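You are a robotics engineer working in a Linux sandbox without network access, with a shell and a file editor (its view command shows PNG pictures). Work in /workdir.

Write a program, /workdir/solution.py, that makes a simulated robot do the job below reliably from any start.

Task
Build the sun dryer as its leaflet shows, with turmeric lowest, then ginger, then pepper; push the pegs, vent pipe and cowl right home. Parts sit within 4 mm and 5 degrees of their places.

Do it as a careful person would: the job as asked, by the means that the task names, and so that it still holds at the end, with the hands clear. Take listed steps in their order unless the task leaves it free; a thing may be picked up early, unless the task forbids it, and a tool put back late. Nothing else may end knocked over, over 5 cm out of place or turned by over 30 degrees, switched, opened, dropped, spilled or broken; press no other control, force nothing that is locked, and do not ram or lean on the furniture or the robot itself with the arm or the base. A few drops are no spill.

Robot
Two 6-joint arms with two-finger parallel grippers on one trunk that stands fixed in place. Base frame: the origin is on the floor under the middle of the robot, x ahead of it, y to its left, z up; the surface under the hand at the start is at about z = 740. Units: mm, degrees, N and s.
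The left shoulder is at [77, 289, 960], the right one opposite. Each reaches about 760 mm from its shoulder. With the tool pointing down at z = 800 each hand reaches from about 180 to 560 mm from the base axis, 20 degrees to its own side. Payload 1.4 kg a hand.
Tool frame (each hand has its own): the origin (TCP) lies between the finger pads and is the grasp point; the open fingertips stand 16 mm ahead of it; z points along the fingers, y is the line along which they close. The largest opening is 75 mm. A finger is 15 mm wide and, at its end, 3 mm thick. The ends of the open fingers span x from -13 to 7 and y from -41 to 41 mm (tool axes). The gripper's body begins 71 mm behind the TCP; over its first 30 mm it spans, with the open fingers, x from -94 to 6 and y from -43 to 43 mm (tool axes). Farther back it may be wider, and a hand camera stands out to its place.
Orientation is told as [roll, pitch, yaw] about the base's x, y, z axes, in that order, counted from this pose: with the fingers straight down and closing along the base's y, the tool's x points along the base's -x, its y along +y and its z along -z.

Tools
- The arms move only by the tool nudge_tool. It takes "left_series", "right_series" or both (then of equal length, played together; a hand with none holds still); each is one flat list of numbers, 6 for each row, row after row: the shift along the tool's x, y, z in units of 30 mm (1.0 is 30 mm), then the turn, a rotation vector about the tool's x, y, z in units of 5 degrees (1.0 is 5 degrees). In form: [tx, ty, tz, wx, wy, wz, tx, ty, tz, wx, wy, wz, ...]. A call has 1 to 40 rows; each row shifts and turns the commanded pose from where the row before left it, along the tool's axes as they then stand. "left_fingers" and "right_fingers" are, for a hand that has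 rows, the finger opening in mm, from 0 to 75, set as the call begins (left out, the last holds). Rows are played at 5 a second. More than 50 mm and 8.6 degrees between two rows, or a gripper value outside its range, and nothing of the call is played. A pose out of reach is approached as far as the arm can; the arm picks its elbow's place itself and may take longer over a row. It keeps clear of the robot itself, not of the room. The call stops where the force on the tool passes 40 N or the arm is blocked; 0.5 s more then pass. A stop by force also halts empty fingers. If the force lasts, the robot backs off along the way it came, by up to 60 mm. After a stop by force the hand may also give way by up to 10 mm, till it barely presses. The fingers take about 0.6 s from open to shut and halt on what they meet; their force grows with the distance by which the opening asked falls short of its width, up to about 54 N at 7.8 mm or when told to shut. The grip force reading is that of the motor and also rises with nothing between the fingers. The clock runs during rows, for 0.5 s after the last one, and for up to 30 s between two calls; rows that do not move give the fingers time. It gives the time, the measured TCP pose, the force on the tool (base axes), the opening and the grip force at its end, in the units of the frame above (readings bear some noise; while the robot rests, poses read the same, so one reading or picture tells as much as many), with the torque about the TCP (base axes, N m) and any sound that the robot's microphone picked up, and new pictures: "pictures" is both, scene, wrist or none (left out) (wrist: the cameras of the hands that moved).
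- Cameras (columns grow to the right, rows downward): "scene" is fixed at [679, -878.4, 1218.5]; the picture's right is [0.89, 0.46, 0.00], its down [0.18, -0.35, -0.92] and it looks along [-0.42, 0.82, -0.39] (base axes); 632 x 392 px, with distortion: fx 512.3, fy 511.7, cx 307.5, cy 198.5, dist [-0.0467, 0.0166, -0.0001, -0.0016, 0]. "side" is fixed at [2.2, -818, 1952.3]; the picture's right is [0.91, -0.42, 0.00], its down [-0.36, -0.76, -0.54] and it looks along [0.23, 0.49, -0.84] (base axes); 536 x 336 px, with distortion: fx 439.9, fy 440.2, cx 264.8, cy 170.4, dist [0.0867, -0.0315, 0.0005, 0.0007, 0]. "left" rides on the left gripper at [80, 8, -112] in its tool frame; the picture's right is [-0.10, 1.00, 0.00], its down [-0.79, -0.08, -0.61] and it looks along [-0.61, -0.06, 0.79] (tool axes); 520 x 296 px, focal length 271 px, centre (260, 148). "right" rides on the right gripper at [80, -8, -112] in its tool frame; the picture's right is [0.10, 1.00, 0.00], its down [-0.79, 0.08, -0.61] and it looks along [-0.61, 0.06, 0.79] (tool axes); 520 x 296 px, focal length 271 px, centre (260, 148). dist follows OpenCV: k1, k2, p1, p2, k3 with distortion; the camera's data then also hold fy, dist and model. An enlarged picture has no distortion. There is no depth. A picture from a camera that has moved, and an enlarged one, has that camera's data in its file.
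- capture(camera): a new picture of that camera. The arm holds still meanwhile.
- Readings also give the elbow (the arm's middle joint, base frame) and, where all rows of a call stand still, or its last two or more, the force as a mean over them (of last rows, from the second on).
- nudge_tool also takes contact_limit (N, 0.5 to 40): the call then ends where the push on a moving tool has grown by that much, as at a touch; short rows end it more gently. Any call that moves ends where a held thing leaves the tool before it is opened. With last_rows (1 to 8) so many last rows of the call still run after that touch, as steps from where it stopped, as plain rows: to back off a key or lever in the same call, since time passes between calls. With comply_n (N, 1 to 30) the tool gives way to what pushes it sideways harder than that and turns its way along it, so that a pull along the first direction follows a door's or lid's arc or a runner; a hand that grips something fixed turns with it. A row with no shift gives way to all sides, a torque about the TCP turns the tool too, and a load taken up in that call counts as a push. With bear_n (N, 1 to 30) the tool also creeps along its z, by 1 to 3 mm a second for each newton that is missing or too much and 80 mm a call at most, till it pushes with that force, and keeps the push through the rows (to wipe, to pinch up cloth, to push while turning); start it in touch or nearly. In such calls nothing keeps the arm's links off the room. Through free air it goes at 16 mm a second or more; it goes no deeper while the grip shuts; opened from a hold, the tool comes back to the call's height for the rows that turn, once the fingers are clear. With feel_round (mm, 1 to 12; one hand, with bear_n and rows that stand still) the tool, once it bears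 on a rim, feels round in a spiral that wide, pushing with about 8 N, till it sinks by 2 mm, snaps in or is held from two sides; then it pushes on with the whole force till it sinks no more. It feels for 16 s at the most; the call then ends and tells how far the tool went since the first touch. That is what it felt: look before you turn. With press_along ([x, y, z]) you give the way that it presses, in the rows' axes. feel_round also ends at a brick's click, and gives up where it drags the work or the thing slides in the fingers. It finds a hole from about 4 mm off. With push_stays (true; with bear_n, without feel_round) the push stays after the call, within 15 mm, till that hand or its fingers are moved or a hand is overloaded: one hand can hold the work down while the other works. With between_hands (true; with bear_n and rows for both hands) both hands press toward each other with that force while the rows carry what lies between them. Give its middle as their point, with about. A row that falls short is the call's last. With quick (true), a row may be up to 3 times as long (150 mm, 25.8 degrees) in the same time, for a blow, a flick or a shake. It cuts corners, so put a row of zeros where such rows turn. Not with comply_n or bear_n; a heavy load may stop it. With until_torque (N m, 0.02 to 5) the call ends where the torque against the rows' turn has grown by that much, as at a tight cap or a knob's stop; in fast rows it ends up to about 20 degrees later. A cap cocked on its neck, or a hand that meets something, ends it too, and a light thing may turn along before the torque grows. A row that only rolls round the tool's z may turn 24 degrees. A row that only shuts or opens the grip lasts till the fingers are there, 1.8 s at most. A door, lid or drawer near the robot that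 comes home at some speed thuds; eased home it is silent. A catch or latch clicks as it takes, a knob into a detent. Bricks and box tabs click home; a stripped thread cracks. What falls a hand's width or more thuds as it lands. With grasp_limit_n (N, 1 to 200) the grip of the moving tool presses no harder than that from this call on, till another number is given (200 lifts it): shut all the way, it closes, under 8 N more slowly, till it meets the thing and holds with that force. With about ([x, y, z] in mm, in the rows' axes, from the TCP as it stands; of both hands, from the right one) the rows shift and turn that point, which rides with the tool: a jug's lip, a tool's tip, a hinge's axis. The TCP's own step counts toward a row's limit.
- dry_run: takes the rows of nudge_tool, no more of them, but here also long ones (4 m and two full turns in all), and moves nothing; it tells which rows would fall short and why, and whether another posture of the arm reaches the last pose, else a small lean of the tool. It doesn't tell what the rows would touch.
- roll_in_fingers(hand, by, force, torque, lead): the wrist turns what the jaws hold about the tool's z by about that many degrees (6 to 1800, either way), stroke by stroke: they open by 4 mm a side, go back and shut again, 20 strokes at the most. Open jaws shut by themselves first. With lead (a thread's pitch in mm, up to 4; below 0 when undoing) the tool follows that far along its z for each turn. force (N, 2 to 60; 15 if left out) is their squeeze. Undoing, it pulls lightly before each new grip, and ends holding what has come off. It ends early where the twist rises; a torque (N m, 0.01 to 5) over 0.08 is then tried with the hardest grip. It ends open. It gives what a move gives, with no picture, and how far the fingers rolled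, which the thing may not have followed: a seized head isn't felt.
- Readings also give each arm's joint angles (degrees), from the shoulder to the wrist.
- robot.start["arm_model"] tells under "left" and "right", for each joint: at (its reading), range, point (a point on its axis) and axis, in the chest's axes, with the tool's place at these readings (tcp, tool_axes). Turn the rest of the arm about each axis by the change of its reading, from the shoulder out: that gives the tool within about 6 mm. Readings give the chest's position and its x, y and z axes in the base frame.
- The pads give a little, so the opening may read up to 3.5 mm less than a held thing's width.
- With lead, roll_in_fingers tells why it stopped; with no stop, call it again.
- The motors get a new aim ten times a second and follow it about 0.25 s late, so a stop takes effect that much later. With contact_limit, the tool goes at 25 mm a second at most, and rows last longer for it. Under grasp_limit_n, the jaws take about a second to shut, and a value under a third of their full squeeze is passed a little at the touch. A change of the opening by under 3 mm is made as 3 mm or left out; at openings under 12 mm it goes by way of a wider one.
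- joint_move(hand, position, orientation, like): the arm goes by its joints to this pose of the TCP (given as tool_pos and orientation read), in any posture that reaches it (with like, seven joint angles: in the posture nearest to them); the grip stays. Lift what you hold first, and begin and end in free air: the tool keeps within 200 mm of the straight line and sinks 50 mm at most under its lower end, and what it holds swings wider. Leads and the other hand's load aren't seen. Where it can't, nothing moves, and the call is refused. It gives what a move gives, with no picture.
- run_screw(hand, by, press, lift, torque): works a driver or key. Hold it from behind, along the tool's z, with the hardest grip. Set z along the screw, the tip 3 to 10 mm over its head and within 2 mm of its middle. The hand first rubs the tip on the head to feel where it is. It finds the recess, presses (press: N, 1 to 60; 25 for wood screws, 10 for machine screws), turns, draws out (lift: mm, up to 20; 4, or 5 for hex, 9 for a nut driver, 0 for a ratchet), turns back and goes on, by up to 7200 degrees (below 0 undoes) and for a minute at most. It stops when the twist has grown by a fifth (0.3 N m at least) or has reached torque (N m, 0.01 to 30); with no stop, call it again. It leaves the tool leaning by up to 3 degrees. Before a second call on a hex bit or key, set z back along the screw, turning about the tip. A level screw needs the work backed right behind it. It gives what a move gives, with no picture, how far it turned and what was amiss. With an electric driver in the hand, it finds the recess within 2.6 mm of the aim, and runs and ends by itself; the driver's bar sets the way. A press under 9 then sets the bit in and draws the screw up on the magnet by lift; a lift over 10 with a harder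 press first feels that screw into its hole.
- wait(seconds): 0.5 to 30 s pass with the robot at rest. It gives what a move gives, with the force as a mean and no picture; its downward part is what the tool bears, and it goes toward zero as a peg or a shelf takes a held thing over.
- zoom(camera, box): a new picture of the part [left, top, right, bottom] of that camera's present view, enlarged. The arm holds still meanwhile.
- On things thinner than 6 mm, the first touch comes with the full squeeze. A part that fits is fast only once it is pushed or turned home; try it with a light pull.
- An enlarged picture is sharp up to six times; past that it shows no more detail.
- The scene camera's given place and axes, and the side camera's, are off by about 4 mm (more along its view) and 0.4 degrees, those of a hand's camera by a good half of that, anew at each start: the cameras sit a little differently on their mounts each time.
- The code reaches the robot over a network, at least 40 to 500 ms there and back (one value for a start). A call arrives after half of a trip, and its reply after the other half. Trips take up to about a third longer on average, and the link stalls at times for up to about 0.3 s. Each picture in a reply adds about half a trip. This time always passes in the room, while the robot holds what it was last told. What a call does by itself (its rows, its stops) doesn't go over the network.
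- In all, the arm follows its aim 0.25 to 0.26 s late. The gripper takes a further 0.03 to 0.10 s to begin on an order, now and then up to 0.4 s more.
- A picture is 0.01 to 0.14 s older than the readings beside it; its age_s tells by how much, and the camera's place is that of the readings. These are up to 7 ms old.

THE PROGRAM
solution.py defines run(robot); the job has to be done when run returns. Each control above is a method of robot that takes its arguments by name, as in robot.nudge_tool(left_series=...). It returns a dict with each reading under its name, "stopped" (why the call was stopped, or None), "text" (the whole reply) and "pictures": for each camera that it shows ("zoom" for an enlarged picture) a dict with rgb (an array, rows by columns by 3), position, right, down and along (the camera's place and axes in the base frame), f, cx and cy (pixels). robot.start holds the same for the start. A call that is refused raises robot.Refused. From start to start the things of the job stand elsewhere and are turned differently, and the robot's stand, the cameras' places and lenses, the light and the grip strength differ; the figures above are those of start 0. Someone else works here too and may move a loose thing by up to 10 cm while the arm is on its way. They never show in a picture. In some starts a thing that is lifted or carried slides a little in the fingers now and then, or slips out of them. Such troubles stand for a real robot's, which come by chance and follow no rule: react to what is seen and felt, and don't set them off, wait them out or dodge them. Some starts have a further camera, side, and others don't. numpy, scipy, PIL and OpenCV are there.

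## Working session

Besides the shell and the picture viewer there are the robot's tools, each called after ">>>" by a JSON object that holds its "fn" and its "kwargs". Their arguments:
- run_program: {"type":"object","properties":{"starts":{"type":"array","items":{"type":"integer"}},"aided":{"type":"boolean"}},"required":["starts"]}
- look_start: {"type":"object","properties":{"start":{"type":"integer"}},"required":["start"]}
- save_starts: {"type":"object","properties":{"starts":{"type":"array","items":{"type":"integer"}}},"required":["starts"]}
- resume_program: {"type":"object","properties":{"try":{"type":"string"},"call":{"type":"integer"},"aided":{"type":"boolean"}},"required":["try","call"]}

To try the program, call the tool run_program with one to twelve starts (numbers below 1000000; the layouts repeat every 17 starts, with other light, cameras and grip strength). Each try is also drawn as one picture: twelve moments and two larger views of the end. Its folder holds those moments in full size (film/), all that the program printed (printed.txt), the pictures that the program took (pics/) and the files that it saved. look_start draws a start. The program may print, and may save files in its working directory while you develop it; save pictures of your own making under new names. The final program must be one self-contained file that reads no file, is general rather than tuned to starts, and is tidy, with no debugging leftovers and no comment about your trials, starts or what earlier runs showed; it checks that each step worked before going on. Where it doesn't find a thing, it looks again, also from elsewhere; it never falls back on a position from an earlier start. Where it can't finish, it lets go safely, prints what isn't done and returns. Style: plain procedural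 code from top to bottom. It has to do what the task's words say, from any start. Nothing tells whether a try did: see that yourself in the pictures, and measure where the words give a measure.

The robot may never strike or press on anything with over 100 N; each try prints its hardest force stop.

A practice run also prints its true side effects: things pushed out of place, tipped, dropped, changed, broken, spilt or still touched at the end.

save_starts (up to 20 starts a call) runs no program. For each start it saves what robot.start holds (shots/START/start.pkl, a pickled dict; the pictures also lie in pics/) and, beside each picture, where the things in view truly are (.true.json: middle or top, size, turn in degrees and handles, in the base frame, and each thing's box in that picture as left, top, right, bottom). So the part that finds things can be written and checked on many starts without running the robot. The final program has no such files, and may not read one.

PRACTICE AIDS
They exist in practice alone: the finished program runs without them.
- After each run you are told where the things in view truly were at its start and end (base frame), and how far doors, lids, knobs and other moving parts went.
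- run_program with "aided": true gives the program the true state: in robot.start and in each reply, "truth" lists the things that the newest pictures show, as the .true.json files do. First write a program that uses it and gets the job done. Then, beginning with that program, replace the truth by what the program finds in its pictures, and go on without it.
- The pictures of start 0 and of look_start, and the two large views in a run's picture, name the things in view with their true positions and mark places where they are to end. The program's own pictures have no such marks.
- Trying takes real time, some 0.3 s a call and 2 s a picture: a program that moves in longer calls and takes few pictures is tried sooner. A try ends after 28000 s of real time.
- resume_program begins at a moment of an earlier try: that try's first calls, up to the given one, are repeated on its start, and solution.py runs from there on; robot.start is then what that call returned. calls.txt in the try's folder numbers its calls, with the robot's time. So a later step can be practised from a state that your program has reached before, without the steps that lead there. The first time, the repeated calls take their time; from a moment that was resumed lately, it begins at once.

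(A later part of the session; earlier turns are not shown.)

```bash
cd /workdir; cat src/50_finding.py
```

```text
# ---------------------------------------------------------------- finding things on the bench

MAP_CORNER, MAP_SIZE = np.array([130.0, -660.0]), np.array([690, 1320])  # the part of the bench that is searched
POOR_MATCH, FAIR_MATCH, SURE_MATCH = 0.35, 0.55, 0.72
# How materials look against the bare bench (lightness, red over blue, red over green, roughness), and the spread.
SHADES = {'table': ((-0.03, 0, 0, 0.03), (0.2, 0.06, 0.04, 0.25)), 'paper': ((0, 0.05, 0.04, 0), (0.35, 0.08, 0.05, 1)),
          'slate': ((-0.62, -0.04, 0.01, 0), (0.25, 0.06, 0.04, 1)), 'black': ((-1, 0, 0.02, 0), (0.35, 0.09, 0.05, 1)),
          'pine': ((-0.25, 0.36, 0.15, 0), (0.55, 0.12, 0.05, 1)), 'teak': ((-0.55, 0.56, 0.31, 0), (0.45, 0.18, 0.08, 1)),
          'peg': ((-0.62, 0.18, 0.18, 0), (0.3, 0.12, 0.09, 1)), 'metal': ((-0.1, -0.01, 0.01, 0.22), (0.45, 0.06, 0.04, 0.1))}
NO_CLUE = 0.2  # the likeness that speaks neither for nor against a thing
FLIPS = np.concatenate([turn(axis, [90, 180, 270]) for axis in 'xyz'])
SPICES = {'turmeric': (-0.38, 0.45, 0.27), 'ginger': (-0.26, 0.2, 0.07), 'pepper': (-0.64, 0.02, 0)}


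def revisit(picture):
    """Puts the arms' states back to what they were for a picture."""
    for hand in HANDS:
        set_state(hand, picture['state'][hand])


def open_pixels(picture, leave_out):
    """Where a picture shows the map's part of the bench and nothing that is known, and those points of the bench."""
    revisit(picture)
    scene, small = stage(picture['camera'], leave_out), np.array(picture['size']) // 4
    rays = rays_through(picture, (np.indices(small).T.reshape(-1, 2) + 0.5) * picture['size'] / small - 0.5)
    eye = inv(scene['to_camera'])
    points = rays * ((eye[2, 3] - TABLE) / np.maximum(-rays @ eye[2, :3], 1e-3))[:, None]
    hidden = np.isfinite(cast(scene['solids'], rays, 0, False)[0]) | behind_balls(points, scene['balls'])
    shown = cv2.erode((~hidden & (rays @ eye[2, :3] < -0.1)).reshape(small[::-1]).astype(np.uint8), np.ones((3, 3)))
    return shown > 0, apply(eye, points).reshape(*small[::-1], 3)


def shades(picture, shown, points):
    """Each pixel's colour against that of the bare bench, whose shading is fitted as a smooth surface."""
    colours = layer(picture, 'log') @ np.array([[0.33, 1, 1], [0.34, 0, -1], [0.33, -1, 0]], np.float32)
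    small = cv2.resize(colours, shown.shape[::-1], interpolation=cv2.INTER_AREA)
    u, v = np.meshgrid(np.linspace(-1, 1, shown.shape[1]), np.linspace(-1, 1, shown.shape[0]))
    terms = np.dstack([np.ones_like(u), u, v, u * u, u * v, v * v])
    bench = shown & (np.abs(points[..., 0] - 410) < 220) & (np.abs(points[..., 1]) < 560)
    if bench.sum() < 100:
        return None
    values, basis = small[bench], terms[bench]
    pale = values[values[:, 0] - values[:, 1] >= np.median(values[:, 0] - values[:, 1])]
    fit = np.outer(np.eye(6)[0], np.median(pale, 0))
    for _ in range(4):
        weights = np.exp(-0.5 * (((values - basis @ fit) / (0.12, 0.04, 0.03)) ** 2).sum(1))
        fit = np.linalg.solve((basis.T * weights) @ basis + np.diag([1e-6] + [3] * 5), (basis.T * weights) @ values)
    colours -= cv2.resize((terms @ fit).astype(np.float32), picture['size'])
    light = colours[..., 0]
    roughness = np.sqrt(np.maximum(cv2.blur(light ** 2, (7, 7)) - cv2.blur(light, (7, 7)) ** 2, 0))
    return np.dstack([colours, np.minimum(roughness, 0.3)])


def likeness(colours, material):
    mean, deviation = np.array(SHADES[material], np.float32)
    return np.exp(-0.5 * np.square((colours - mean) / deviation) @ np.ones(4, np.float32))


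def bench_views(pictures, leave_out=()):
    """For each picture, how much its pixels look like each material, where it counts, and its camera's matrix."""
    views = []
    for picture in pictures:
        shown, points = open_pixels(picture, leave_out)
        if picture.get('shades') is None:
            picture['shades'] = shades(picture, shown, points)
        if picture['shades'] is not None:
            K = np.array([[picture['f'], 0, picture['cx'] - 0.5], [0, picture['f'], picture['cy'] - 0.5], [0, 0, 1]])
            views.append(dict(shades=picture['shades'], matrix=K @ inv(pose(picture['eye']))[:3],
                              shown=cv2.resize(shown.astype(np.float32), picture['size'])))
    return views


def material_map(views, material, height, cell, unseen=0.1):
    """How much each cell of the bench's map looks like a material at a height, from 0 to 1, in the views that show it."""
    rows, columns = (MAP_SIZE // cell).tolist()
    cells = np.array([[0, cell, MAP_CORNER[0]], [cell, 0, MAP_CORNER[1]], [0, 0, TABLE + height], [0, 0, 1]])
    total = np.zeros((rows, columns, 2), np.float32) + np.float32((0.5 * unseen, 0.5))
    for view in views:
        if material not in view:
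            view[material] = np.dstack([likeness(view['shades'], material) * view['shown'], view['shown']])
        total += cv2.warpPerspective(view[material], view['matrix'] @ cells, (columns, rows),
                                     flags=cv2.INTER_LINEAR | cv2.WARP_INVERSE_MAP)
    return total[..., 0] / total[..., 1]


def stencils(model, rest, cell):
    """What a resting thing shows from above, with the bench around it: for each material, a mask for each height."""
    side = 3 * (2 * int((np.linalg.norm(apply(rest, model['corners'])[:, :2], axis=1).max() + 12) / cell) + 3)
    points = (np.indices((side, side)).reshape(2, -1).T - (side - 1) / 2) * cell / 3
    depth, material, _ = cast([(model, shift(z=5000) @ turn('x', 180) @ rest)],
                              np.column_stack([points * (1, -1) / 5000, np.ones(len(points))]))
    bare = np.isinf(depth)
    level = np.round((5000 - np.minimum(depth, 5000)) / (4 * cell)) * 4 * cell
    away = cv2.distanceTransform(bare.reshape(side, side).astype(np.uint8), cv2.DIST_L2, 3).ravel() * cell / 3
    areas = {name: (away > 2) & (away < 12) if name == 'table' else material == MATERIALS.index(name) for name in SHADES}
    return {name: {height: np.float32((area & (level == height)).reshape(side // 3, 3, -1, 3).sum((1, 3)) / area.sum())
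                   for height in np.unique(level[area])} for name, area in areas.items() if area.sum() > 0.02 * (~bare).sum()}


def candidates(views, kind, rest, count):
    """The poses on the bench where the views' colours best suit a thing, with their scores."""
    model = MODELS[kind]
    cell, step = (6, 6) if model['radius'] > 100 else (3, 6) if model['radius'] > 50 else (2, 15)
    layers = [[(material_map(views, material, height, cell), mask) for height, mask in masks.items()]
              for material, masks in stencils(model, rest, cell).items()]
    side, best, yaws = len(layers[0][0][1]), np.zeros(MAP_SIZE // cell), np.zeros(MAP_SIZE // cell)
    for yaw in range(0, (1, 360, 180)[model['turns']] if abs(rest[2, 2]) > 0.99 else 360, step):
        spin = cv2.getRotationMatrix2D(((side - 1) / 2,) * 2, yaw, 1)
        shares = [sum(cv2.filter2D(image, -1, cv2.warpAffine(mask, spin, (side, side))) for image, mask in parts) for parts in layers]
        score = np.prod(shares, 0)
        yaws[score > best] = yaw
        best = np.maximum(best, score)
    found = []
    for _ in range(count):
        at = np.unravel_index(best.argmax(), best.shape)
        found.append((shift(*(MAP_CORNER + cell * np.array(at)), TABLE) @ turn('z', yaws[at]) @ rest, best[at] ** (1 / len(layers))))
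        cv2.circle(best, (int(at[1]), int(at[0])), int(12 / cell) + 3, 0, -1)
    return found


def study_stored(pictures, name):
    """Fits a thing to earlier pictures in turn. Gives its mean match, counted down where few of them show it."""
    matches = []
    for picture in pictures:
        revisit(picture)
        matches += [fit['match'] for fit in study(picture, [name])]
    return np.sum(sorted(matches)[-3:]) / (min(len(matches), 3) + 0.25)


def by_sight(pictures, name):
    """The pictures that show a thing, those with the most of it first; and how much of its edges they show."""
    worths = []
    for picture in pictures:
        revisit(picture)
        samples = edge_samples(picture, model_of(name), relative(name, picture['eye'])[0], stage(picture['camera'], [name]), 100)
        worths.append(samples['weight'].sum())
    return [pictures[k] for k in np.argsort(worths)[::-1] if worths[k] > 4], sum(worths)


def resting_places(pictures, name):
    """Poses on the bench where a thing may rest, the likeliest first, each with its covariance."""
    views, model, places = bench_views(pictures), model_of(name), []
    for T, _ in sorted([found for rest in REST_POSES[KIND[name]] for found in candidates(views, KIND[name], rest, 6)],
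                       key=lambda found: -found[1]):
        flipped = model['turns'] == 2 and T[:3, 0] @ pose(name)[:3, 0] < 0
        places.append([(like, level_spread(name, like, 3 + model['radius'] / 12, 6))
                       for like in lookalikes(name, T @ turn('z', 180 * flipped))])
    return places


def colour_clue(picture, material):
    """How much each pixel speaks for a material and not for a known thing, and how far away the known things are."""
    revisit(picture)
    scene, small = stage(picture['camera']), np.array(picture['size']) // 2
    rays = rays_through(picture, (np.indices(small).T.reshape(-1, 2) + 0.5) * picture['size'] / small - 0.5)
    depth, known, _ = cast(scene['solids'], rays)
    depth = np.where(behind_balls(rays * 2000, scene['balls']), 0, np.minimum(depth, 2000))
    depth, known = [cv2.resize(np.float32(values.reshape(small[::-1])), picture['size'], interpolation=cv2.INTER_NEAREST)
                    for values in (depth, known)]
    rival = np.max([likeness(picture['shades'], other) * cv2.dilate(np.uint8(known == MATERIALS.index(other)), np.ones((5, 5)))
                    for other in SHADES if other != 'table'], 0)
    odds = np.log((likeness(picture['shades'], material) + 0.08) / (np.maximum(rival, NO_CLUE) + 0.08))
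    return dict(picture=picture, to_camera=scene['to_camera'], odds=odds, depth=cv2.erode(depth, np.ones((3, 3))))


def skin(model, count):
    """Points spread evenly over those faces of a model that are of its main material, from its middle; and their normals."""
    grid, views = (np.arange(3000)[:, None] * (0.7549, 0.5698) % 1 * 2 - 1) * model['radius'], []
    rays = np.column_stack([grid / 5000, np.ones(len(grid))])
    for view in np.concatenate([turn('x', [0, 90, 180, 270]), turn('y', [90, 270])]):
        depth, material, normal = cast([(model, shift(z=5000) @ view @ shift(*-model['middle']))], rays)
        points = rays * np.minimum(depth, 1e4)[:, None] - (0, 0, 5000)
        views.append(np.column_stack([points @ view[:3, :3], normal @ view[:3, :3], material]))
    found = np.stack(views, 1).reshape(-1, 7)
    return np.hsplit(found[found[:, 6] == model['materials'][0]][:count, :6], 2)


def coverage(clues, poses, points, normals, mm):
    """For each pose of a skin, how much it covers of what speaks for it, with the clues blurred by some mm."""
    total = np.minimum(apply(poses, points)[..., 2].min(1) - TABLE, 0) / 30
    for clue in clues:
        T = clue['to_camera'] @ poses
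        seen, blur = apply(T, points), 0.5 + mm * clue['picture']['f'] / max(np.median(T[:, 2, 3]), 150)
        facing = -((normals @ np.swapaxes(T[:, :3, :3], 1, 2)) * seen).sum(2) / np.linalg.norm(seen, axis=2)
        values = sample(np.dstack([cv2.GaussianBlur(clue['odds'], (0, 0), blur), clue['depth']]), project(clue['picture'], seen))
        total += (values[..., 0] * np.maximum(facing, 0) * (seen[..., 2] < values[..., 1] + 3)).mean(1)
    return total


def fallen_places(pictures, name, last):
    """Poses of any kind, about the last one known, that cover a thing's colour in the pictures; each with its covariance."""
    model, count, found = model_of(name), 3000, []
    middle, (points, normals) = apply(last, model['middle'])[0], skin(model, 160)
    clues = [colour_clue(picture, model['solids'][0][0]) for picture in pictures[:18] if picture.get('shades') is not None]
    for lean in (0.15, 0.5, 0.5, 2, 2, 2, 2):
        poses = from_twist(np.column_stack([middle + RNG.normal(0, 35 + 20 * lean, (count, 3)), RNG.normal(0, lean, (count, 3))]))
        poses[:, :3, :3] = poses[:, :3, :3] @ last[:3, :3]
        heights = RNG.random(count) ** 2 * max(apply(last, model['corners'])[:, 2].min() - TABLE, 35)
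        poses[:, 2, 3] += TABLE + heights - apply(poses, points)[..., 2].min(1)
        for mm in np.geomspace(25, 1.5, 18):
            scores = coverage(clues, poses, points, normals, mm / 5)
            best = poses[np.argsort(-scores)[:40]]
            steps = RNG.normal(0, mm, (400, 6)) * np.repeat([0.8, 1.4 / model['radius']], 3) * RNG.random((400, 1))
            parents = np.concatenate([best[(40 * RNG.random(400 - 10 * len(FLIPS)) ** 2).astype(int)], *[best[0] @ FLIPS] * 10])
            poses = np.concatenate([best, parents @ from_twist(steps)])
        upside_down = name in PANELS and poses[0, 2, 2] < 0
        found.append((scores.max(), poses[0] @ turn('x', 180 * upside_down) @ shift(*-model['middle'])))
        log('   fallen', lean, scores.max(), tw(poses[0]))  # DEV
    for _, T in sorted(found, key=lambda place: -place[0])[:3]:
        yield [(like, without_spin(name, spread(3, 200 / model['radius']))) for like in lookalikes(name, T)]


def find(name, pictures, guesses=()):
    """Searches stored pictures for a thing: at guessed poses, at rest on the bench or, if it was lost, in any pose.

    Tells whether it was found."""
    lost = name in W['nodes']
    if not lost:
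        put(name, None, np.eye(4), np.eye(6))
    now, before, results = dict(state=dict(W['state'])), (W['x'], W['P'], W['nodes'][name]), []
    places = resting_places(pictures, name)
    places[0] += [(T, without_spin(name, spread(1.5, 1.2))) for T in guesses]
    for likes in itertools.chain(places, fallen_places(pictures, name, pose(name)) if lost else ()):
        for T, cov in likes:
            W['x'], W['P'] = before[0].copy(), before[1].copy()
            put(name, None, T, cov)
            shown, worth = by_sight(pictures, name)
            match = study_stored(shown[:4], name)
            results.append((match + 0.1 * np.log(worth + 1), match, W['x'], W['P'], W['nodes'][name], shown[4:]))
            log('   candidate', name, tw(pose(name)), match, worth)  # DEV
        W['x'], W['P'], W['nodes'][name] = before
        if max(result[1] for result in results) > SURE_MATCH:
            break
    results = [result for result in results if result[1] > FAIR_MATCH]
    if results:
        _, _, W['x'], W['P'], W['nodes'][name], others = max(results, key=lambda result: result[0])
        study_stored(others, name)
        W['things'].append(name)
    elif not lost:
        del W['nodes'][name]
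    revisit(now)
    return bool(results)


def name_trays(pictures, names):
    """Tells trays that have just been found apart by the colour of their contents."""
    now, colours = dict(state=dict(W['state'])), {name: [np.zeros(4)] for name in names}
    inside = np.array([(x, y, 5.0) for x in range(-45, 46, 6) for y in range(-27, 28, 6)])
    for picture, name in itertools.product([picture for picture in pictures if picture.get('shades') is not None], names):
        revisit(picture)
        scene, points = stage(picture['camera'], [name]), apply(relative(name, picture['eye'])[0], inside)
        uv = project(picture, points)
        shown = within(picture, uv, 2) & (points[:, 2] > 20) & in_sight(points, scene['solids'], scene['balls'])
        colours[name] += list(sample(picture['shades'], uv[None])[0, shown])
    revisit(now)
    log('   trays', {name: np.mean(colours[name], 0) for name in names})  # DEV
    order = min(itertools.permutations(names), key=lambda order: sum(
        np.square((np.mean(colours[seen], 0)[:3] - SPICES[name]) * (1, 2, 3)).sum() for name, seen in zip(names, order)))
    W['nodes'].update(zip(names, [W['nodes'][seen] for seen in order]))


def note_bench(pictures):
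    """Notes the outline of the bare bench, and boxes around what stands on it and is no part of the job."""
    now, views = dict(state=dict(W['state'])), bench_views(pictures)
    revisit(now)
    bare = cv2.erode(np.uint8(material_map(views, 'table', 0, 3) > 0.6), np.ones((5, 5)))
    corners = cv2.convexHull(cv2.findNonZero(bare))
    W['bench'] = ConvexHull(MAP_CORNER + 3 * corners[:, 0, ::-1]).equations
    strange, W['unseen'] = cv2.erode(cv2.fillConvexPoly(np.zeros_like(bare), corners, 1), np.ones((21, 21)), borderValue=0), []
    for low, high in ((0, 35), (45, 120)):
        strange = cv2.morphologyEx(strange & (material_map(views, 'table', low, 3, 1.0) < 0.45), cv2.MORPH_OPEN, np.ones((4, 4)))
        for column, row, columns, rows, _ in cv2.connectedComponentsWithStats(strange)[2][1:]:
            (x0, y0), (x1, y1) = MAP_CORNER + 3 * np.array([(row - 1, column - 1), (row + rows, column + columns)])
            W['unseen'].append((x0, x1, y0, y1, 0, TABLE + high, 0))
```

```bash
cd /workdir; cat src/60_plan.py
```

```text
# ---------------------------------------------------------------- clearance

ROOM = [(-200, 1000, -1500, 1500, 0, TABLE, 0), (850, 1000, -1500, 1500, 0, 2000, 0)]  # the bench and the wall
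ARM_BALLS = ((0, [(0, 0, -70, 50), (10, 0, -10, 55)]),
             (1, [(0, 0, z, 38) for z in (60, 110, 160, 210)] + [(0, 0, 264, 52)]),
             (2, [(x, 0, 60, 38) for x in (30, 75, 120, 165, 205)] + [(245, 0, 60, 46)]),
             (3, [(35, 0, 40, 40), (74, 0, 40, 44)]),
             (5, [(-44, 0, -170, 38), (-44, 0, -135, 34), (-44, 0, -105, 36), (-76, 0, -100, 20), (86, 0, -122, 27)]
              + [(x, 0, -123, 15) for x in (-5, 13, 31, 49, 67)]))
PARK = np.array([-35.0, -10, 85, 70, 90, 0])
TRAVEL_ROOM = 16.0
JOINT_WEIGHTS = np.array([1, 1, 1, 0.6, 0.5, 0.35])


def arm_balls(hand, q):
    """Centres and radii of the balls that stand for an arm, down to its gripper's body."""
    frames = link_frames(hand, q, pose('mount ' + hand))
    centres = [apply(frames[link], np.array(balls)[:, :3]) for link, balls in ARM_BALLS]
    return np.concatenate(centres, -2), np.array([ball[3] for _, balls in ARM_BALLS for ball in balls], float)


def gripper_balls(gap):
    """Balls (x, y, z, radius) that stand for the fingers and their guide, in the tool's frame."""
    balls = [(-60, 13, -52, 13), (-83, 13, -60, 12)]
    for z in (14.5, 10, 4, -3, -11, -20, -31, -47):
        front, radius = np.interp(z, (-37, 16), (-45, -5)), np.interp(z, (-59, -37, 16), (27, 20, 3)) / 2
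        balls += [(x, radius, z, radius) for x in np.linspace(front + radius, 7 - radius, 3)]
    balls = np.array(balls) + (0, gap / 2, 0, 0)
    guide = [(x, y, -76, 19) for x in (-80, -56, -32, -8) for y in (12, 34 + gap / 4)]
    balls = np.vstack([balls, guide])
    return np.vstack([balls, balls * (1, -1, 1, 1)])


def load_balls(name, T):
    """Small balls over the outline of a thing that has the pose T."""
    points = []
    for limits in model_of(name)['boxes']:
        low, high, inset = limits[0:6:2] + 3, limits[1:6:2] - 3, 0.2 * limits[6] * np.array([1, 1, 0])
        points += itertools.product(*[np.linspace(a, b, int(np.ceil(max(b - a - 5, 0) / 26)) + 1)
                                      for a, b in zip(low + inset, high - inset)])
    return np.column_stack([apply(T, points), np.full(len(points), 3.0)])


def thing_boxes(name, T):
    return [(T, limits, 0.0) for limits in model_of(name)['boxes']]


def obstacles(hand, leave_out=(), other_arm=True):
    """What a hand must keep clear of, as (frame, limits, padding)."""
    found = [(np.eye(4), np.array(limits, float), 0.0) for limits in ROOM + W['unseen']]
    for name in W['things']:
        if name not in leave_out:
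            found += thing_boxes(name, pose(name))
    other = OTHER[hand]
    q = true_joints(other) if other_arm else PARK
    centres, radii = arm_balls(other, q)
    found += [(shift(*centre), np.zeros(7), radius + 15) for centre, radius in zip(centres, radii)]
    tool = link_frames(other, q, pose('mount ' + other))[5]
    return found + [(tool, np.array([-90, 5, -55, 55, -90, 10, 0.0]), 15.0)]


def gaps_to(centres, radii, boxes):
    """For each set of balls (N, K, 3), the least distance to the boxes, up to 40 mm."""
    least = np.full(len(centres), 40.0)
    if not len(centres):
        return least
    centres = centres.astype(np.float32)
    low, high = centres.min(0) - radii[:, None] - 40, centres.max(0) + radii[:, None] + 40
    for T, limits, padding in boxes:
        half = (limits[1:6:2] - limits[0:6:2]) / 2
        middle, extent = apply(T, limits[0:6:2] + half)[0], np.abs(T[:3, :3]) @ half + padding
        near = ((low < middle + extent) & (high > middle - extent)).all(1)
        if near.any():
            beyond = np.abs((centres[:, near] - middle.astype(np.float32)) @ T[:3, :3].astype(np.float32))
            beyond = np.maximum(beyond - (half - limits[6] * np.array([1, 1, 0])).astype(np.float32), 0)
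            across = np.maximum(np.hypot(beyond[..., 0], beyond[..., 1]) - limits[6], 0)
            least = np.minimum(least, (np.hypot(across, beyond[..., 2]) - radii[near]).min(1) - padding)
    return least


def joints_for(hand, T):
    return solve_joints(hand, T, pose('mount ' + hand))


def tool_at(hand, q):
    return link_frames(hand, q, pose('mount ' + hand))[5]


def joint_room(hand, q):
    """Degrees to the nearest joint limit; negative out of reach."""
    both = np.stack([q, q - W['x'][W['arms'][hand]][:6]])
    return np.nan_to_num(np.minimum(both - JOINT_MIN, JOINT_MAX - both).min(-1).min(0), nan=-99)


def clearance(hand, q, balls, boxes, least_room=0):
    """Least distance (mm) of an arm, with the given balls on its tool, from the boxes and from itself; -99 out of reach."""
    result = np.full(len(q), -99.0)
    reached = np.flatnonzero(joint_room(hand, q) > least_room)
    for part in np.array_split(reached, len(reached) // 400 + 1):
        arm, radii = arm_balls(hand, q[part])
        centres = np.concatenate([arm, apply(tool_at(hand, q[part]), balls[:, :3])], 1)
        radii = np.r_[radii + 3, balls[:, 3]]
        outer = np.r_[19, np.arange(25, len(radii), 5)]
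        own = np.linalg.norm(centres[:, outer, None] - arm[:, None, :12], axis=-1) - radii[outer, None] - radii[:12]
        result[part] = np.minimum(gaps_to(centres[:, 2:], radii[2:], boxes), own.min((1, 2), initial=40))
    return result


# ---------------------------------------------------------------- paths

def leg_is_free(hand, a, b, ends, balls, boxes, upright, narrow):
    """Whether the straight way in joint space is clear; within narrow (mm) of the path's ends, their own room will do."""
    q = np.linspace(a, b, int(np.linalg.norm((b - a) * JOINT_WEIGHTS) / 1.2) + 3)
    tool = tool_at(hand, q)
    if upright is not None and (tool[:, 2, :3] @ upright).min() < np.cos(np.radians(9)):
        return False
    need = np.min([room - 0.7 + 0.12 * np.maximum(np.linalg.norm(tool[:, :3, 3] - at, axis=1) - narrow, 0) for at, room in ends], 0)
    most = min(TRAVEL_ROOM, 4 + 0.06 * np.linalg.norm(ends[0][0] - ends[1][0]))
    return (clearance(hand, q, balls, boxes, -20) > np.minimum(need, most)).all()


def sample_stops(hand, start, goal, upright, count, wide):
    """Joint angles for possible stops on the way: above and behind both ends, and scattered between them."""
    ends = tool_at(hand, np.array([start, goal]))
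    raised = (shift(z=np.array([15, 30, 50, 75, 100, 130, 160.0]))[:, None] @ ends).reshape(-1, 4, 4)
    backed = (ends @ shift(z=-np.array([20, 40, 70.0]))[:, None]).reshape(-1, 4, 4)
    T = tool_at(hand, start + (goal - start) * np.clip(RNG.uniform(-0.4, 1.4, (count, 1)), 0, 1))
    size = wide * RNG.uniform(0.2, 1, (count, 1))
    if upright is None:
        lean = RNG.normal(0, 0.3, (count, 3)) * size
    else:
        lean = np.cross(T[:, :3, :3] @ upright, (0, 0, 1))
    T[:, :3, :3] = (turn('z', RNG.normal(0, 25, count) * size[:, 0])[:, :3, :3] @ Rotation.from_rotvec(lean).as_matrix()
                    @ T[:, :3, :3])
    T[:, :3, 3] += np.column_stack([RNG.normal(0, 70, (count, 2)), RNG.uniform(-20, 220, count)]) * size
    return joints_for(hand, np.concatenate([raised, backed, T]))


def way_out(hand, q, room, balls, boxes):
    """Joint angles of the stops on a short, straight way from a tight spot into the open, if there is one."""
    T, distances = tool_at(hand, q), np.arange(6, 170, 6.0)
    directions = np.vstack([(0, 0, 1), -T[:3, 2], turn('z', np.arange(0, 360, 45.0))[:, :3, :3] @ (0.9, 0, 0.43)])
    stops = joints_for(hand, shift(*(distances[:, None, None] * directions).T) @ T)
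    rooms = clearance(hand, stops.reshape(-1, 6), balls, boxes).reshape(len(directions), -1)
    works = (np.minimum.accumulate(rooms, 1) > room - 1) & (rooms > TRAVEL_ROOM + 6)
    costs = np.where(works, np.outer([1, 1.2] + [2] * 8, distances), np.inf)
    direction, count = np.unravel_index(costs.argmin(), costs.shape)
    return [q, *stops[direction, count::-6][::-1]] if works.any() else [q]


def search_way(hand, start, goal, balls, boxes, upright):
    """Joint angles of the stops of a clear way through sampled poses, or None."""
    rooms = clearance(hand, np.array([start, goal]), balls, boxes, -20)
    ends = list(zip(tool_at(hand, np.array([start, goal]))[:, :3, 3], rooms))
    if leg_is_free(hand, start, goal, ends, balls, boxes, upright, 0):
        return [start, goal]
    for count, wide, narrow in ((120, 1.0, 0), (300, 1.0, 40), (400, 1.6, 90)):
        stops = sample_stops(hand, start, goal, upright, count, wide)
        room = clearance(hand, stops, balls, boxes)
        keep = (room > TRAVEL_ROOM + 6) | ((np.arange(len(stops)) < 20) & (room > rooms.min() - 1))
        stops = np.vstack([start, goal, stops[keep & (joint_room(hand, stops) > 1)][:130]])
        lengths = np.linalg.norm((stops[:, None] - stops) * JOINT_WEIGHTS, axis=2) ** 2 / 25 + 8
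        free, failures = set(), np.zeros(len(stops))
        for _ in range(120):
            total, before = dijkstra(lengths + 4 * (failures[:, None] + failures), indices=1, return_predecessors=True)
            if np.isinf(total[0]):
                break
            route = [0]
            while route[-1] != 1:
                route.append(before[route[-1]])
            for a, b in zip(route, route[1:]):
                if (a, b) not in free and not leg_is_free(hand, stops[a], stops[b], ends, balls, boxes, upright, narrow):
                    lengths[a, b] = lengths[b, a] = np.inf
                    failures[[a, b]] += 1
                    break
                free.add((a, b))
                lengths[a, b] = lengths[b, a] = min(lengths[a, b], 8)
            else:
                return list(stops[route])
    return None


def find_path(hand, start, goal, balls, boxes, upright=None):
    """Joint angles of the stops of a clear way, or None. upright is a tool direction that has to stay up."""
    rooms = clearance(hand, np.array([start, goal]), balls, boxes, -20)
    if joint_room(hand, goal) < -1 or rooms[1] < -3:
        return None
    ends = list(zip(tool_at(hand, np.array([start, goal]))[:, :3, 3], rooms))
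    if leg_is_free(hand, start, goal, ends, balls, boxes, upright, 80 * (np.linalg.norm(ends[0][0] - ends[1][0]) < 80)):
        return [start, goal]
    first, last = [way_out(hand, q, room, balls, boxes) if room < TRAVEL_ROOM + 3 else [q] for q, room in zip((start, goal), rooms)]
    middle = search_way(hand, first[-1], last[-1], balls, boxes, upright)
    if middle is None:
        return None
    stops, path = first[1:] + middle[1:-1] + last[::-1], [start]
    while stops:
        skip = next((k for k in range(len(stops) - 1, 0, -1) if leg_is_free(hand, path[-1], stops[k], ends, balls, boxes, upright, 0)), 0)
        path, stops = path + [stops[skip]], stops[skip + 1:]
    return path


# ---------------------------------------------------------------- grasps

def grasp_table(points, across, tilts, width, play, bite=10):
    """Tool poses on a thing: the fingers close along its axis `across`, lean about it and reach `bite` past a point.

    Each point comes with a cost; play is the room beside each open finger."""
    poses, costs = [], []
    for (x, y, z, cost), tilt, flip in itertools.product(points, tilts, (0, 180)):
        poses.append(shift(x, y, z) @ turn('z', 90 * (across == 'x')) @ turn('y', tilt) @ turn('z', flip) @ DOWN
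                     @ shift(z=bite - 16))
        costs.append(cost + abs(tilt) / 30)
    return dict(poses=np.array(poses), costs=np.array(costs), widths=np.full(len(poses), width),
                openings=np.full(len(poses), width + 2 * play))


def join_grasps(*tables):
    return {key: np.concatenate([table[key] for table in tables]) for key in tables[0]}


SPINS = turn('z', np.arange(0, 360, 15.0))
PANEL_GRASPS = grasp_table([(x, 0, 124 - depth, abs(x) / 10 + cost) for x in (-54, -36, -18, 0, 18, 36, 54)
                            for depth, cost in ((26, 0), (16, 1.5), (8, 3), (4, 5), (0, 8))], 'y', range(-84, 85, 6), 6, 4)
GRASPS = {
    'side': join_grasps(
        grasp_table([(0, y, z, abs(y) / 8 + (z - 122) / 6) for y in (-8, 0, 8) for z in (122, 134, 146)]
                    + [(0, -40, 113, 8), (0, 40, 113, 8)], 'x', range(-90, 91, 5), 16, 7),
        grasp_table([(0, 0, 140, 8), (0, 0, 146, 10), (-3.5, 0, 142, 16), (3.5, 0, 142, 16)], 'y', range(-80, 81, 5), 36, 7, 6)),
    'back': PANEL_GRASPS, 'pane': PANEL_GRASPS,
    'tray': grasp_table([(x, -45.7, z, abs(x) / 15 + (z - 12) / 2) for x in range(-48, 49, 12) for z in (12, 14)],
                        'y', range(-48, 49, 6), 6.6, 4, 4),
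    'roof': grasp_table([(0, 0, z, z - 20) for z in (20, 22, 24)], 'y', range(0, 46, 5), 38, 7, 6),
    'peg': join_grasps(
        grasp_table([(x, 0, z, z + (-10 - x) / 3) for x in (-10, -13) for z in (0, 1.5, 3)], 'y', range(-60, 61, 5), 14, 6, 4.5),
        *[grasp_table([(-9, 0, 0, 12)], 'x', (-tilt, tilt), 18, 3.5, -1 - 4.95 * np.cos(np.radians(tilt - 45)))
          for tilt in range(20, 71, 5)]),  # by the head's two ends, with the fingertips just short of the shaft
    'pipe': grasp_table([(0, 0, z, abs(z - 40) / 4) for z in (24, 34, 40, 45)], 'y', range(0, 181, 5), 29.2, 7, 7),
    'cowl': grasp_table([(0, 0, 17, 0)], 'y', range(0, 66, 5), 48, 7, 8)}
GRASPS['roof'] = join_grasps(*[dict(GRASPS['roof'], poses=spin @ GRASPS['roof']['poses']) for spin in SPINS[:12]])
ALIKE = {'side': np.eye(4)[None], 'back': SPINS[::12], 'pane': SPINS[::12], 'tray': SPINS[::12], 'roof': SPINS[::12],
         'peg': turn('x', np.arange(0, 360, 90.0)), 'pipe': SPINS, 'cowl': SPINS}  # turns that leave a part as it was
```

```bash
cd /workdir; cat src/65_sites.py src/70_motion.py
```

```text
# ---------------------------------------------------------------- where things are taken and set

# The parts' places on the base, in the leaflet's order. The base is alike both ways round.
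SEATS = {'side 1': shift(-80, 0, 20), 'side 2': turn('z', 180) @ shift(-80, 0, 20), 'back': shift(0, 58, 20),
         'turmeric': shift(z=50), 'ginger': shift(z=82), 'pepper': shift(z=114), 'pane': shift(0, -58, 20),
         'roof': shift(z=145), 'peg 1': shift(-88, 0, 164), 'peg 2': turn('z', 180) @ shift(-88, 0, 164),
         'pipe': shift(z=159), 'cowl': shift(z=203.2)}
STEPS = tuple(SEATS)
SIDES, PANELS, PEGS = ('side 1', 'side 2'), ('back', 'pane'), ('peg 1', 'peg 2')
PUSH_FITS = PEGS + ('pipe', 'cowl')
# A part's way in, as offsets from its seat: where it is looked at, just before the mouth, just inside it, and on.
INTO_SLOT = [(0, 0, 30), (0, 0, 24), (0, 0, 11)]
INTO_GROOVES = [(0, 0, 135), (0, 0, 129), (0, 0, 115), (0, 0, 80), (0, 0, 40)]
WAYS_IN = {'side': INTO_SLOT, 'back': INTO_GROOVES, 'pane': INTO_GROOVES,
           'tray': [(0, -132, 3), (0, -124, 3), (0, -106, 3), (0, -92, 3), (0, -45, 3), (0, 0, 3)],
           'roof': [(0, 0, 45), (0, 0, 39), (0, 0, 24)], 'peg': [(-36, 0, 16), (-33, 0, 0.5), (-21, 0, 0.5)],
           'pipe': [(0, 0, 24), (0, 0, 18), (0, 0, 5)], 'cowl': [(0, 0, 20), (0, 0, 14), (0, 0, 3)]}
WAYS_OUT = {'tray': [(0, 0, 18), (0, -35, 18), (0, -70, 18)]}  # the empty hand's
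RISE = [(0, 0, 18), (0, 0, 42)]


def bench_site(T):
    """A place on the bench, with the offsets that a hand passes with and without the thing."""
    return dict(frame=None, seat=T, pose=T, loaded=np.array([(0, 0, 44.0), (0, 0, 16)]), empty=np.array(RISE, float), cost=0)


def holder_site(seat):
    return dict(bench_site(pose('holder') @ seat), frame='holder', seat=seat, loaded=np.array(INTO_SLOT, float))


def seat_site(name, home, short=0):
    """A place in the dryer. A peg is let go some way short of its home, where the fingers are clear of the tenon."""
    T = pose('base') @ home @ shift(-short)
    return dict(frame='base', seat=home @ shift(-short), home=home, pose=T, cost=short / 4,
                loaded=np.add(WAYS_IN[KIND[name]], (short, 0, 0)) @ T[:3, :3].T,
                empty=np.array(WAYS_OUT.get(KIND[name], RISE)) @ T[:3, :3].T)


def site_of(name):
    """The site where a thing stands now."""
    if name in W['seated']:
        return dict(seat_site(name, W['seated'][name]), pose=pose(name))
    if W['nodes'][name]['parent'] == 'holder':
        return dict(holder_site(IN_HOLDER[name]), pose=pose(name))
    return bench_site(pose(name))


def is_taken(name, seat):
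    return any(other != name and apart(seat, taken)[0] < 0.5 for other, taken in W['seated'].items())


def slots_for(name):
    """The sites in the dryer and in the holder where a part may be standing."""
    homes = [SEATS[panel] for panel in PANELS] if name in PANELS else [W['homes'][name]]
    shorts = range(0, 25, 6) if name in PEGS else (0,)
    sites = [seat_site(name, home, short) for home in homes if not is_taken(name, home) for short in shorts]
    return sites + ([holder_site(IN_HOLDER[name])] if name in IN_HOLDER else [])


def target_sites(name, home):
    return [seat_site(name, home, short) for short in ((8, 14, 19) if name in PEGS else (0,))]


def stopover_sites(name, count):
    """Free places where a part can be set down to be taken anew."""
    if name in PANELS:
        return [holder_site(IN_HOLDER[name])] + [seat_site(name, SEATS[panel]) for panel in PANELS if not is_taken(name, SEATS[panel])]
    T = (shift(RNG.uniform(200, 580, count), RNG.uniform(-480, 480, count), TABLE) @ turn('z', RNG.uniform(0, 360, count))
         @ REST_POSES[KIND[name]][0])
    balls = load_balls(name, np.eye(4))
    centres = apply(T, balls[:, :3])
    on_bench = (centres[..., :2] @ W['bench'][:, :2].T + W['bench'][:, 2]).max((1, 2)) < -15
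    boxes = [(np.eye(4), np.array(limits, float), 0.0) for limits in W['unseen']]
    boxes += [b for other in W['things'] if other != name for b in thing_boxes(other, pose(other))]
    gaps = np.where(on_bench, gaps_to(centres, balls[:, 3], boxes), 0)
    return [dict(bench_site(place), cost=(40 - gap) / 2) for place, gap in zip(T, gaps) if gap > 14]


def reach_at(hand, name, site, poses):
    """Joint angles along a site's ways for each like pose of the thing and each grasp, and the room they leave."""
    offsets = np.vstack([np.zeros(3), site['empty'], site['loaded']])
    q = joints_for(hand, shift(*offsets.T)[:, None, None] @ (site['pose'] @ ALIKE[KIND[name]][:, None] @ poses))
    return q, joint_room(hand, q).min(0)


def rate_grasps(hand, name, site, grasps, boxes, least=0.8):
    """Cost, by like pose and grasp, of handling a thing at a site; infinite where it can't be done."""
    q, room = reach_at(hand, name, site, grasps['poses'])
    gaps = np.where(room > least + 0.7, 40.0, -99.0)
    for k, (width, opening) in itertools.product(range(len(q)), set(zip(grasps['widths'], grasps['openings']))):
        empty, alive = k <= len(site['empty']), (gaps > least) & (grasps['widths'] == width)
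        gaps[alive] = np.minimum(gaps[alive], clearance(hand, q[k][alive], gripper_balls(opening if empty else width),
                                                        boxes + (thing_boxes(name, site['pose']) if empty else [])))
    costs = 50 / (np.maximum(room, 0) + 2) + 12 / (np.maximum(gaps - least, 0) + 1) + site['cost']
    return np.where(gaps > least, costs, np.inf)


def usable_grasps(hand, name, site, grasps, boxes):
    """Those grasps that serve at a site, the best first, with its cost added and turned to the best like pose."""
    grasps = subset(grasps, reach_at(hand, name, site, grasps['poses'])[1].max(0) > 1.5)
    costs = rate_grasps(hand, name, site, grasps, boxes)
    grasps = dict(grasps, costs=grasps['costs'] + costs.min(0), poses=ALIKE[KIND[name]][costs.argmin(0)] @ grasps['poses'])
    return subset(grasps, np.argsort(grasps['costs'])[:np.isfinite(grasps['costs']).sum()])


def transfers(hand, name, grasps, source, boxes, target):
    """Plans for taking a thing at the source with some of the grasps, which all serve at the target."""
    grasps = usable_grasps(hand, name, source, grasps, boxes)
    return [dict(subset(grasps, k), hand=hand, source=source, target=target, approach=grasps['poses'][k], slant=0,
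                 hover=source['empty'][0], lift=source['loaded'][::-1]) for k in range(min(4, len(grasps['costs'])))]


def edge_plans(name, endings, boxes):
    """Plans for a board that has fallen over: the fingers come at an edge along their own line, at a slant if need be."""
    plans, source, likes = [], holder_site(IN_HOLDER[name]), ALIKE[KIND[name]]
    if name in PANELS:
        likes = np.concatenate([likes, likes @ shift(z=124) @ turn('x', 180)])
    for (hand, grasps, target), like, slant in itertools.product(
            endings + endings_at(name, [dict(source, cost=20)], boxes), likes, range(-32, 33, 8)):
        grasps = subset(grasps, grasps['widths'] < 20)
        approach, lift = like @ grasps['poses'] @ turn('x', slant), 45 + 2.5 * abs(slant)
        T = pose(name) @ approach
        q = joints_for(hand, np.array([T, T @ shift(z=-25), T @ shift(z=-45), shift(z=lift) @ T]))
        room = joint_room(hand, q).min(0)
        gaps = np.where(room > 1.5, 40.0, -99.0)
        balls = gripper_balls(grasps['openings'].max(initial=0) + abs(slant) / 2)
        for k in range(len(q)):
            own = thing_boxes(name, pose(name)) * (k < 3)
            gaps[gaps > 1] = np.minimum(gaps[gaps > 1], clearance(hand, q[k][gaps > 1], balls, boxes[hand] + own))
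        plans += [dict(subset(grasps, k), hand=hand, source=source, target=target, approach=approach[k], slant=abs(slant),
                       hover=-25 * T[k, :3, 2], lift=[(0, 0, lift / 3), (0, 0, lift)],
                       costs=grasps['costs'][k] + 50 / room[k] + 12 / gaps[k] + abs(slant) / 2 + 10 * (like[2, 2] < 0))
                  for k in np.flatnonzero(gaps > 1)]
    return plans


def best_reach(hand, name, grasps, places):
    """For each of many poses of a thing, the most joint room that one of the grasps leaves above it."""
    poses = (ALIKE[KIND[name]][:, None] @ grasps['poses'][:40]).reshape(-1, 4, 4)
    poses = RNG.permutation(poses[(places[0] @ poses)[:, 2, 2] < -0.3])[:40]
    return joint_room(hand, joints_for(hand, shift(z=25) @ places[:, None] @ poses)).max(1, initial=-99)


def relays(name, source, boxes, endings, later):
    """Plans for bringing a thing to a stopover from which, among the later boxes, an ending (hand, grasps, target) can be had."""
    starts = {hand: usable_grasps(hand, name, source, GRASPS[KIND[name]], boxes[hand]) for hand in HANDS}
    stops = [stop for stop in stopover_sites(name, 4000)[:400] if apart(stop['pose'], source['pose'])[0] > 5]
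    if not stops or not endings:
        return []
    places = np.array([stop['pose'] for stop in stops])
    reach = np.minimum(np.max([best_reach(hand, name, starts[hand], places) for hand in HANDS], 0),
                       np.max([best_reach(hand, name, grasps, places) for hand, grasps, _ in endings], 0))
    plans = []
    for k in np.argsort([stop['cost'] for stop in stops] - np.minimum(reach, 20))[:60]:
        firsts = [plan for hand in HANDS for plan in transfers(
            hand, name, usable_grasps(hand, name, stops[k], subset(starts[hand], slice(150)), boxes[hand]),
            source, boxes[hand], stops[k])]
        onward = [plan['costs'] for hand, grasps, target in (endings if firsts else [])
                  for plan in transfers(hand, name, subset(grasps, slice(150)), stops[k], later[hand], target)]
        plans += [dict(plan, costs=plan['costs'] + min(onward)) for plan in (firsts if onward else [])]
        if len(plans) > 24:
            break
    return plans


def endings_at(name, targets, boxes):
    endings = [(hand, usable_grasps(hand, name, target, GRASPS[KIND[name]], boxes[hand]), target)
               for hand in HANDS for target in targets]
    return [ending for ending in endings if len(ending[1]['costs'])]


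def direct_plans(name, source, endings, boxes):
    return [plan for hand, grasps, target in endings for plan in transfers(hand, name, grasps, source, boxes[hand], target)]


def cheapest(plans):
    """The best of some plans; after setbacks, chance has a growing share in the choice."""
    if not plans:
        raise Setback('no grasp was found that serves both where it lies and where it goes')
    return min(plans, key=lambda plan: plan['costs'] * RNG.uniform(1, 1 + 0.1 * W['setbacks']))


def boxes_for(name):
    return {hand: obstacles(hand, [name], False) for hand in HANDS}


def choose_plan(name):
    """The hand and grasp with which to take a part: straight to its seat if that can be done, else to a stopover."""
    source, boxes = site_of(name), boxes_for(name)
    endings = endings_at(name, target_sites(name, W['homes'][name]), boxes)
    plans = direct_plans(name, source, endings, boxes) or relays(name, source, boxes, endings, boxes)
    return cheapest(plans or (edge_plans(name, endings, boxes) if name in IN_HOLDER and not source['frame'] else []))


def rehearse(degrees):
    """Goes through the steps in thought, with the dryer turned on its base and the farther side set first.

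    Gives for each step the part's home, what will be in the way, the endings and the cost."""
    kept, steps = {key: W[key].copy() for key in ('x', 'P', 'nodes', 'seated')}, {}
    homes = {name: turn('z', degrees) @ seat for name, seat in SEATS.items()}
    homes.update(zip(SIDES, sorted([SEATS[side] for side in SIDES], key=lambda seat: -(pose('base') @ seat)[0, 3])))
    for name, home in homes.items():
        boxes = boxes_for(name)
        endings = endings_at(name, target_sites(name, home), boxes)
        detour = (1000 if name == 'pane' else 60) + min([grasps['costs'][0] for _, grasps, _ in endings], default=5000)
        cost = min([plan['costs'] for plan in direct_plans(name, site_of(name), endings, boxes)], default=detour)
        steps[name] = dict(home=home, boxes=boxes, endings=endings, cost=cost)
        W['seated'][name] = home
        put(name, 'base', home, np.eye(6))
    W.update(kept)
    return steps


def plan_steps():
    """Chooses which way the dryer is to face and which peg goes where."""
    rehearsals, steps = [rehearse(0), rehearse(180)], {}
    for names in (PEGS, [name for name in STEPS if name not in PEGS]):
        best = np.argmin([sum(rehearsal[name]['cost'] for name in names) for rehearsal in rehearsals])
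        steps.update({name: rehearsals[best][name] for name in names})
    return steps


def finger_depth(poses, x, y, z):
    """How far the deepest of some points on a plane lies inside a finger's outline, for each tool pose."""
    points = apply(inv(poses), np.array(list(itertools.product([x], np.linspace(*y, 7), np.linspace(*z, 7)))))
    across, along = points[..., 0], points[..., 2]
    return np.minimum(np.minimum(16 - along, 7 - across), 0.8 * (across + 5) + 0.6 * (16 - along)).max(1)


def pinch_poses(count):
    """Tool poses in a peg's seat with one finger behind its head and the other on the tenon, beside its tip; and their costs."""
    lean, tilt, yaw, y, z = RNG.uniform((-75, -14, -20, -10, -4), (75, 14, 20, 10, 10), (count, 5)).T
    poses = (shift(-1, y, z) @ turn('z', yaw) @ turn('y', tilt) @ turn('x', lean) @ turn('z', RNG.choice((-90, 90), count))
             @ DOWN @ shift(z=-16))
    above_roof = apply(poses, box(-5, 7, -24, 24, 16, 16))[..., 2].min(1) + 7
    margins = np.min([finger_depth(poses, -18, (-7, 7), (-7, 7)) - 2, finger_depth(poses, 16, (-18, 18), (-7, 11.5)) - 2, above_roof]
                     + [-finger_depth(poses, x, (-3.5, 3.5), (-3.5, 3.5)) for x in (16, 26)], 0)
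    keep = margins > 1.5
    return poses[keep], (np.hypot(tilt, yaw) / 6 + np.abs(lean) / 60 + 10 / np.clip(margins, 1, 3))[keep]
# ---------------------------------------------------------------- moving

ROW_UNITS = np.r_[30.0, 30, 30, np.radians([5, 5, 5])]
STICTION = np.array([0.04, 0.15, 0.1, 0.24, 0.28, 0.26])  # degrees by which a moving joint trails its aim
STIFFNESS = np.array([310.0, 350, 300, 12, 12, 12])  # N m per radian
HARDEST_PUSH = 32


class Setback(Exception):
    """A step did not work; its text says how."""


def control(name, **arguments):
    try:
        reply = getattr(W['robot'], name)(**arguments)
    except W['robot'].Refused as refusal:
        raise Setback(f'the robot refused: {refusal}') from None
    take_readings(reply)
    W['snaps'] += str(reply.get('heard', '')).count('snap')
    return reply


def nudge(hand, steps, gap=None, **options):
    """Plays steps (poses, each in the tool's axes after the one before) and keeps track of the arm's aim."""
    rows = to_twist(np.asarray(steps)) / ROW_UNITS
    if gap is not None:
        options[hand + '_fingers'] = float(gap)
    reply = control('nudge_tool', **{hand + '_series': rows.ravel().tolist()}, **options)
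    aims = [W['aim'][hand]]
    for step in from_twist(rows * ROW_UNITS):
        aims += list(between(aims[-1], aims[-1] @ step, 8))
    W['aim'][hand] = aims[apart(np.array(aims), W['state'][hand]['read'])[0].argmin() if reply['stopped'] else -1]
    if 'measured' in str(reply['stopped']):
        W['aim'][hand] = W['state'][hand]['read']
    return not reply['stopped']


def follow(hand, q, gap=None, **options):
    """Goes through true joint angles, one a row. Tells whether the arm got through without a stop."""
    errors, state, last = W['x'][W['arms'][hand]], W['state'][hand], true_joints(hand)
    play, trail, aims = state['play'], W['trail'][hand], [state['q']]
    for row in q:
        moving = np.abs(row - last) > 0.04
        trail = np.where(moving, np.sign(row - last) * STICTION, trail)
        play = -np.sign(trail[0]) if moving[0] else play
        last = np.where(moving, row, last)
        aims.append(row - error_terms(hand, row - errors[:6], play) @ errors + trail - W['trail'][hand])
    poses = link_frames(hand, np.array(aims), nominal_mount(hand))[5]
    steps = inv(poses[:-1]) @ poses[1:]
    through = all(nudge(hand, steps[first:first + 40], gap, **options) for first in range(0, len(steps), 40))
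    moved = W['state'][hand]['q'] - state['q']
    short = np.clip(W['trail'][hand] + aims[-1] - W['state'][hand]['q'], -STICTION, STICTION)
    W['trail'][hand] = np.where(np.abs(moved) > 0.5, trail, short)
    return through


def eased(count):
    return (1 - np.cos(np.linspace(0, np.pi, count + 1)[1:, None])) / 2


def travel(hand, path, gap=None):
    for goal in path[1:]:
        start = true_joints(hand)
        tool = tool_at(hand, np.linspace(start, goal, 21))
        mm, degrees = apart(tool[:-1], tool[1:])
        count = int(max(20 * mm.max() / 22, 20 * degrees.max() / 4.6, min(mm.sum() / 6, 10))) + 3
        if not follow(hand, start + (goal - start) * eased(count), gap):
            raise Setback('the arm was stopped on its way')
    W['aim'][hand] = W['state'][hand]['read']


def glide(hand, T, pace=8.0, gap=None, **options):
    """Takes the tool straight to a pose, by pace mm a row. Tells whether that was in reach and met no stop."""
    slack = from_twist(W['x'][W['nodes'][hand]['at']])
    mm, degrees = apart(pose(hand), T)
    q = joints_for(hand, between(pose(hand), T, int(max(mm / pace, 2 * degrees / pace)) + 1) @ inv(slack))
    return joint_room(hand, q).min() > -3 and follow(hand, q, gap, **options)


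def miss(hand, T, points, free=(0, 0, 0)):
    """How far points that ride with the tool are from where the pose T puts them, save along a free direction."""
    errors = apply(T @ inv(pose(hand)), points) - points
    return np.linalg.norm(errors - 0.7 * np.outer(errors @ free, free), axis=1).max()


def settle(hand, T, tolerance, free=(0, 0, 1), tries=5):
    """Goes to a pose in free air and corrects what the soft joints leave."""
    name, misses = W['held'][hand], [np.inf]
    for k in range(tries):
        misses.append(miss(hand, T, outline(name) if name else apply(pose(hand), [(0, 0, 10), (0, 0, -30), (20, 0, 0)]), free))
        log('  miss', misses[-1])  # DEV
        if misses[-1] < tolerance * (1 + k ** 2 / 12):
            break
        if (min(misses[-2:]) > 4.5 and misses[-1] > 0.75 * misses[-2]) or not glide(hand, T, 6):
            raise Setback('something holds the arm up')
    W['aim'][hand] = W['state'][hand]['read']


def set_fingers(hand, gap, **options):
    nudge(hand, [np.eye(4)] * 3, gap, **options)


def relax(hand):
    """Takes the arm's aim back to where the tool is, so that it no longer presses."""
    log('  lead', tw(inv(W['state'][hand]['read']) @ W['aim'][hand]))  # DEV
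    mm, degrees = apart(W['aim'][hand], W['state'][hand]['read'])
    if mm > 3:
        poses = np.concatenate([[W['aim'][hand]], between(W['aim'][hand], W['state'][hand]['read'], int(mm / 10 + degrees / 4) + 2)])
        nudge(hand, inv(poses[:-1]) @ poses[1:])


def press_down(hand, point):
    """Pushes straight down at a point, harder by steps, until something snaps. Tells whether it did.

    Each joint's aim leads by its share of the torque, so that the soft wrist pushes without tilting the tool."""
    points, axes = joint_axes(hand, link_frames(hand, true_joints(hand), pose('mount ' + hand)))
    lead = np.degrees((axes * np.cross((point - points) / 1000, (0, 0, -1))).sum(1) / STIFFNESS)
    start, snaps, force = W['state'][hand]['q'], W['snaps'], 0

    def ramp(forces):
        poses = link_frames(hand, start + np.outer(forces, lead), nominal_mount(hand))[5]
        return nudge(hand, inv(poses[:-1]) @ poses[1:])

    while force < HARDEST_PUSH and W['snaps'] == snaps:
        force += 4
        if not ramp(force - np.array([4, 2, 0, 0, 0])):
            return W['snaps'] > snaps
    ramp(np.linspace(force, 0, force // 3 + 2))
    return W['snaps'] > snaps
```

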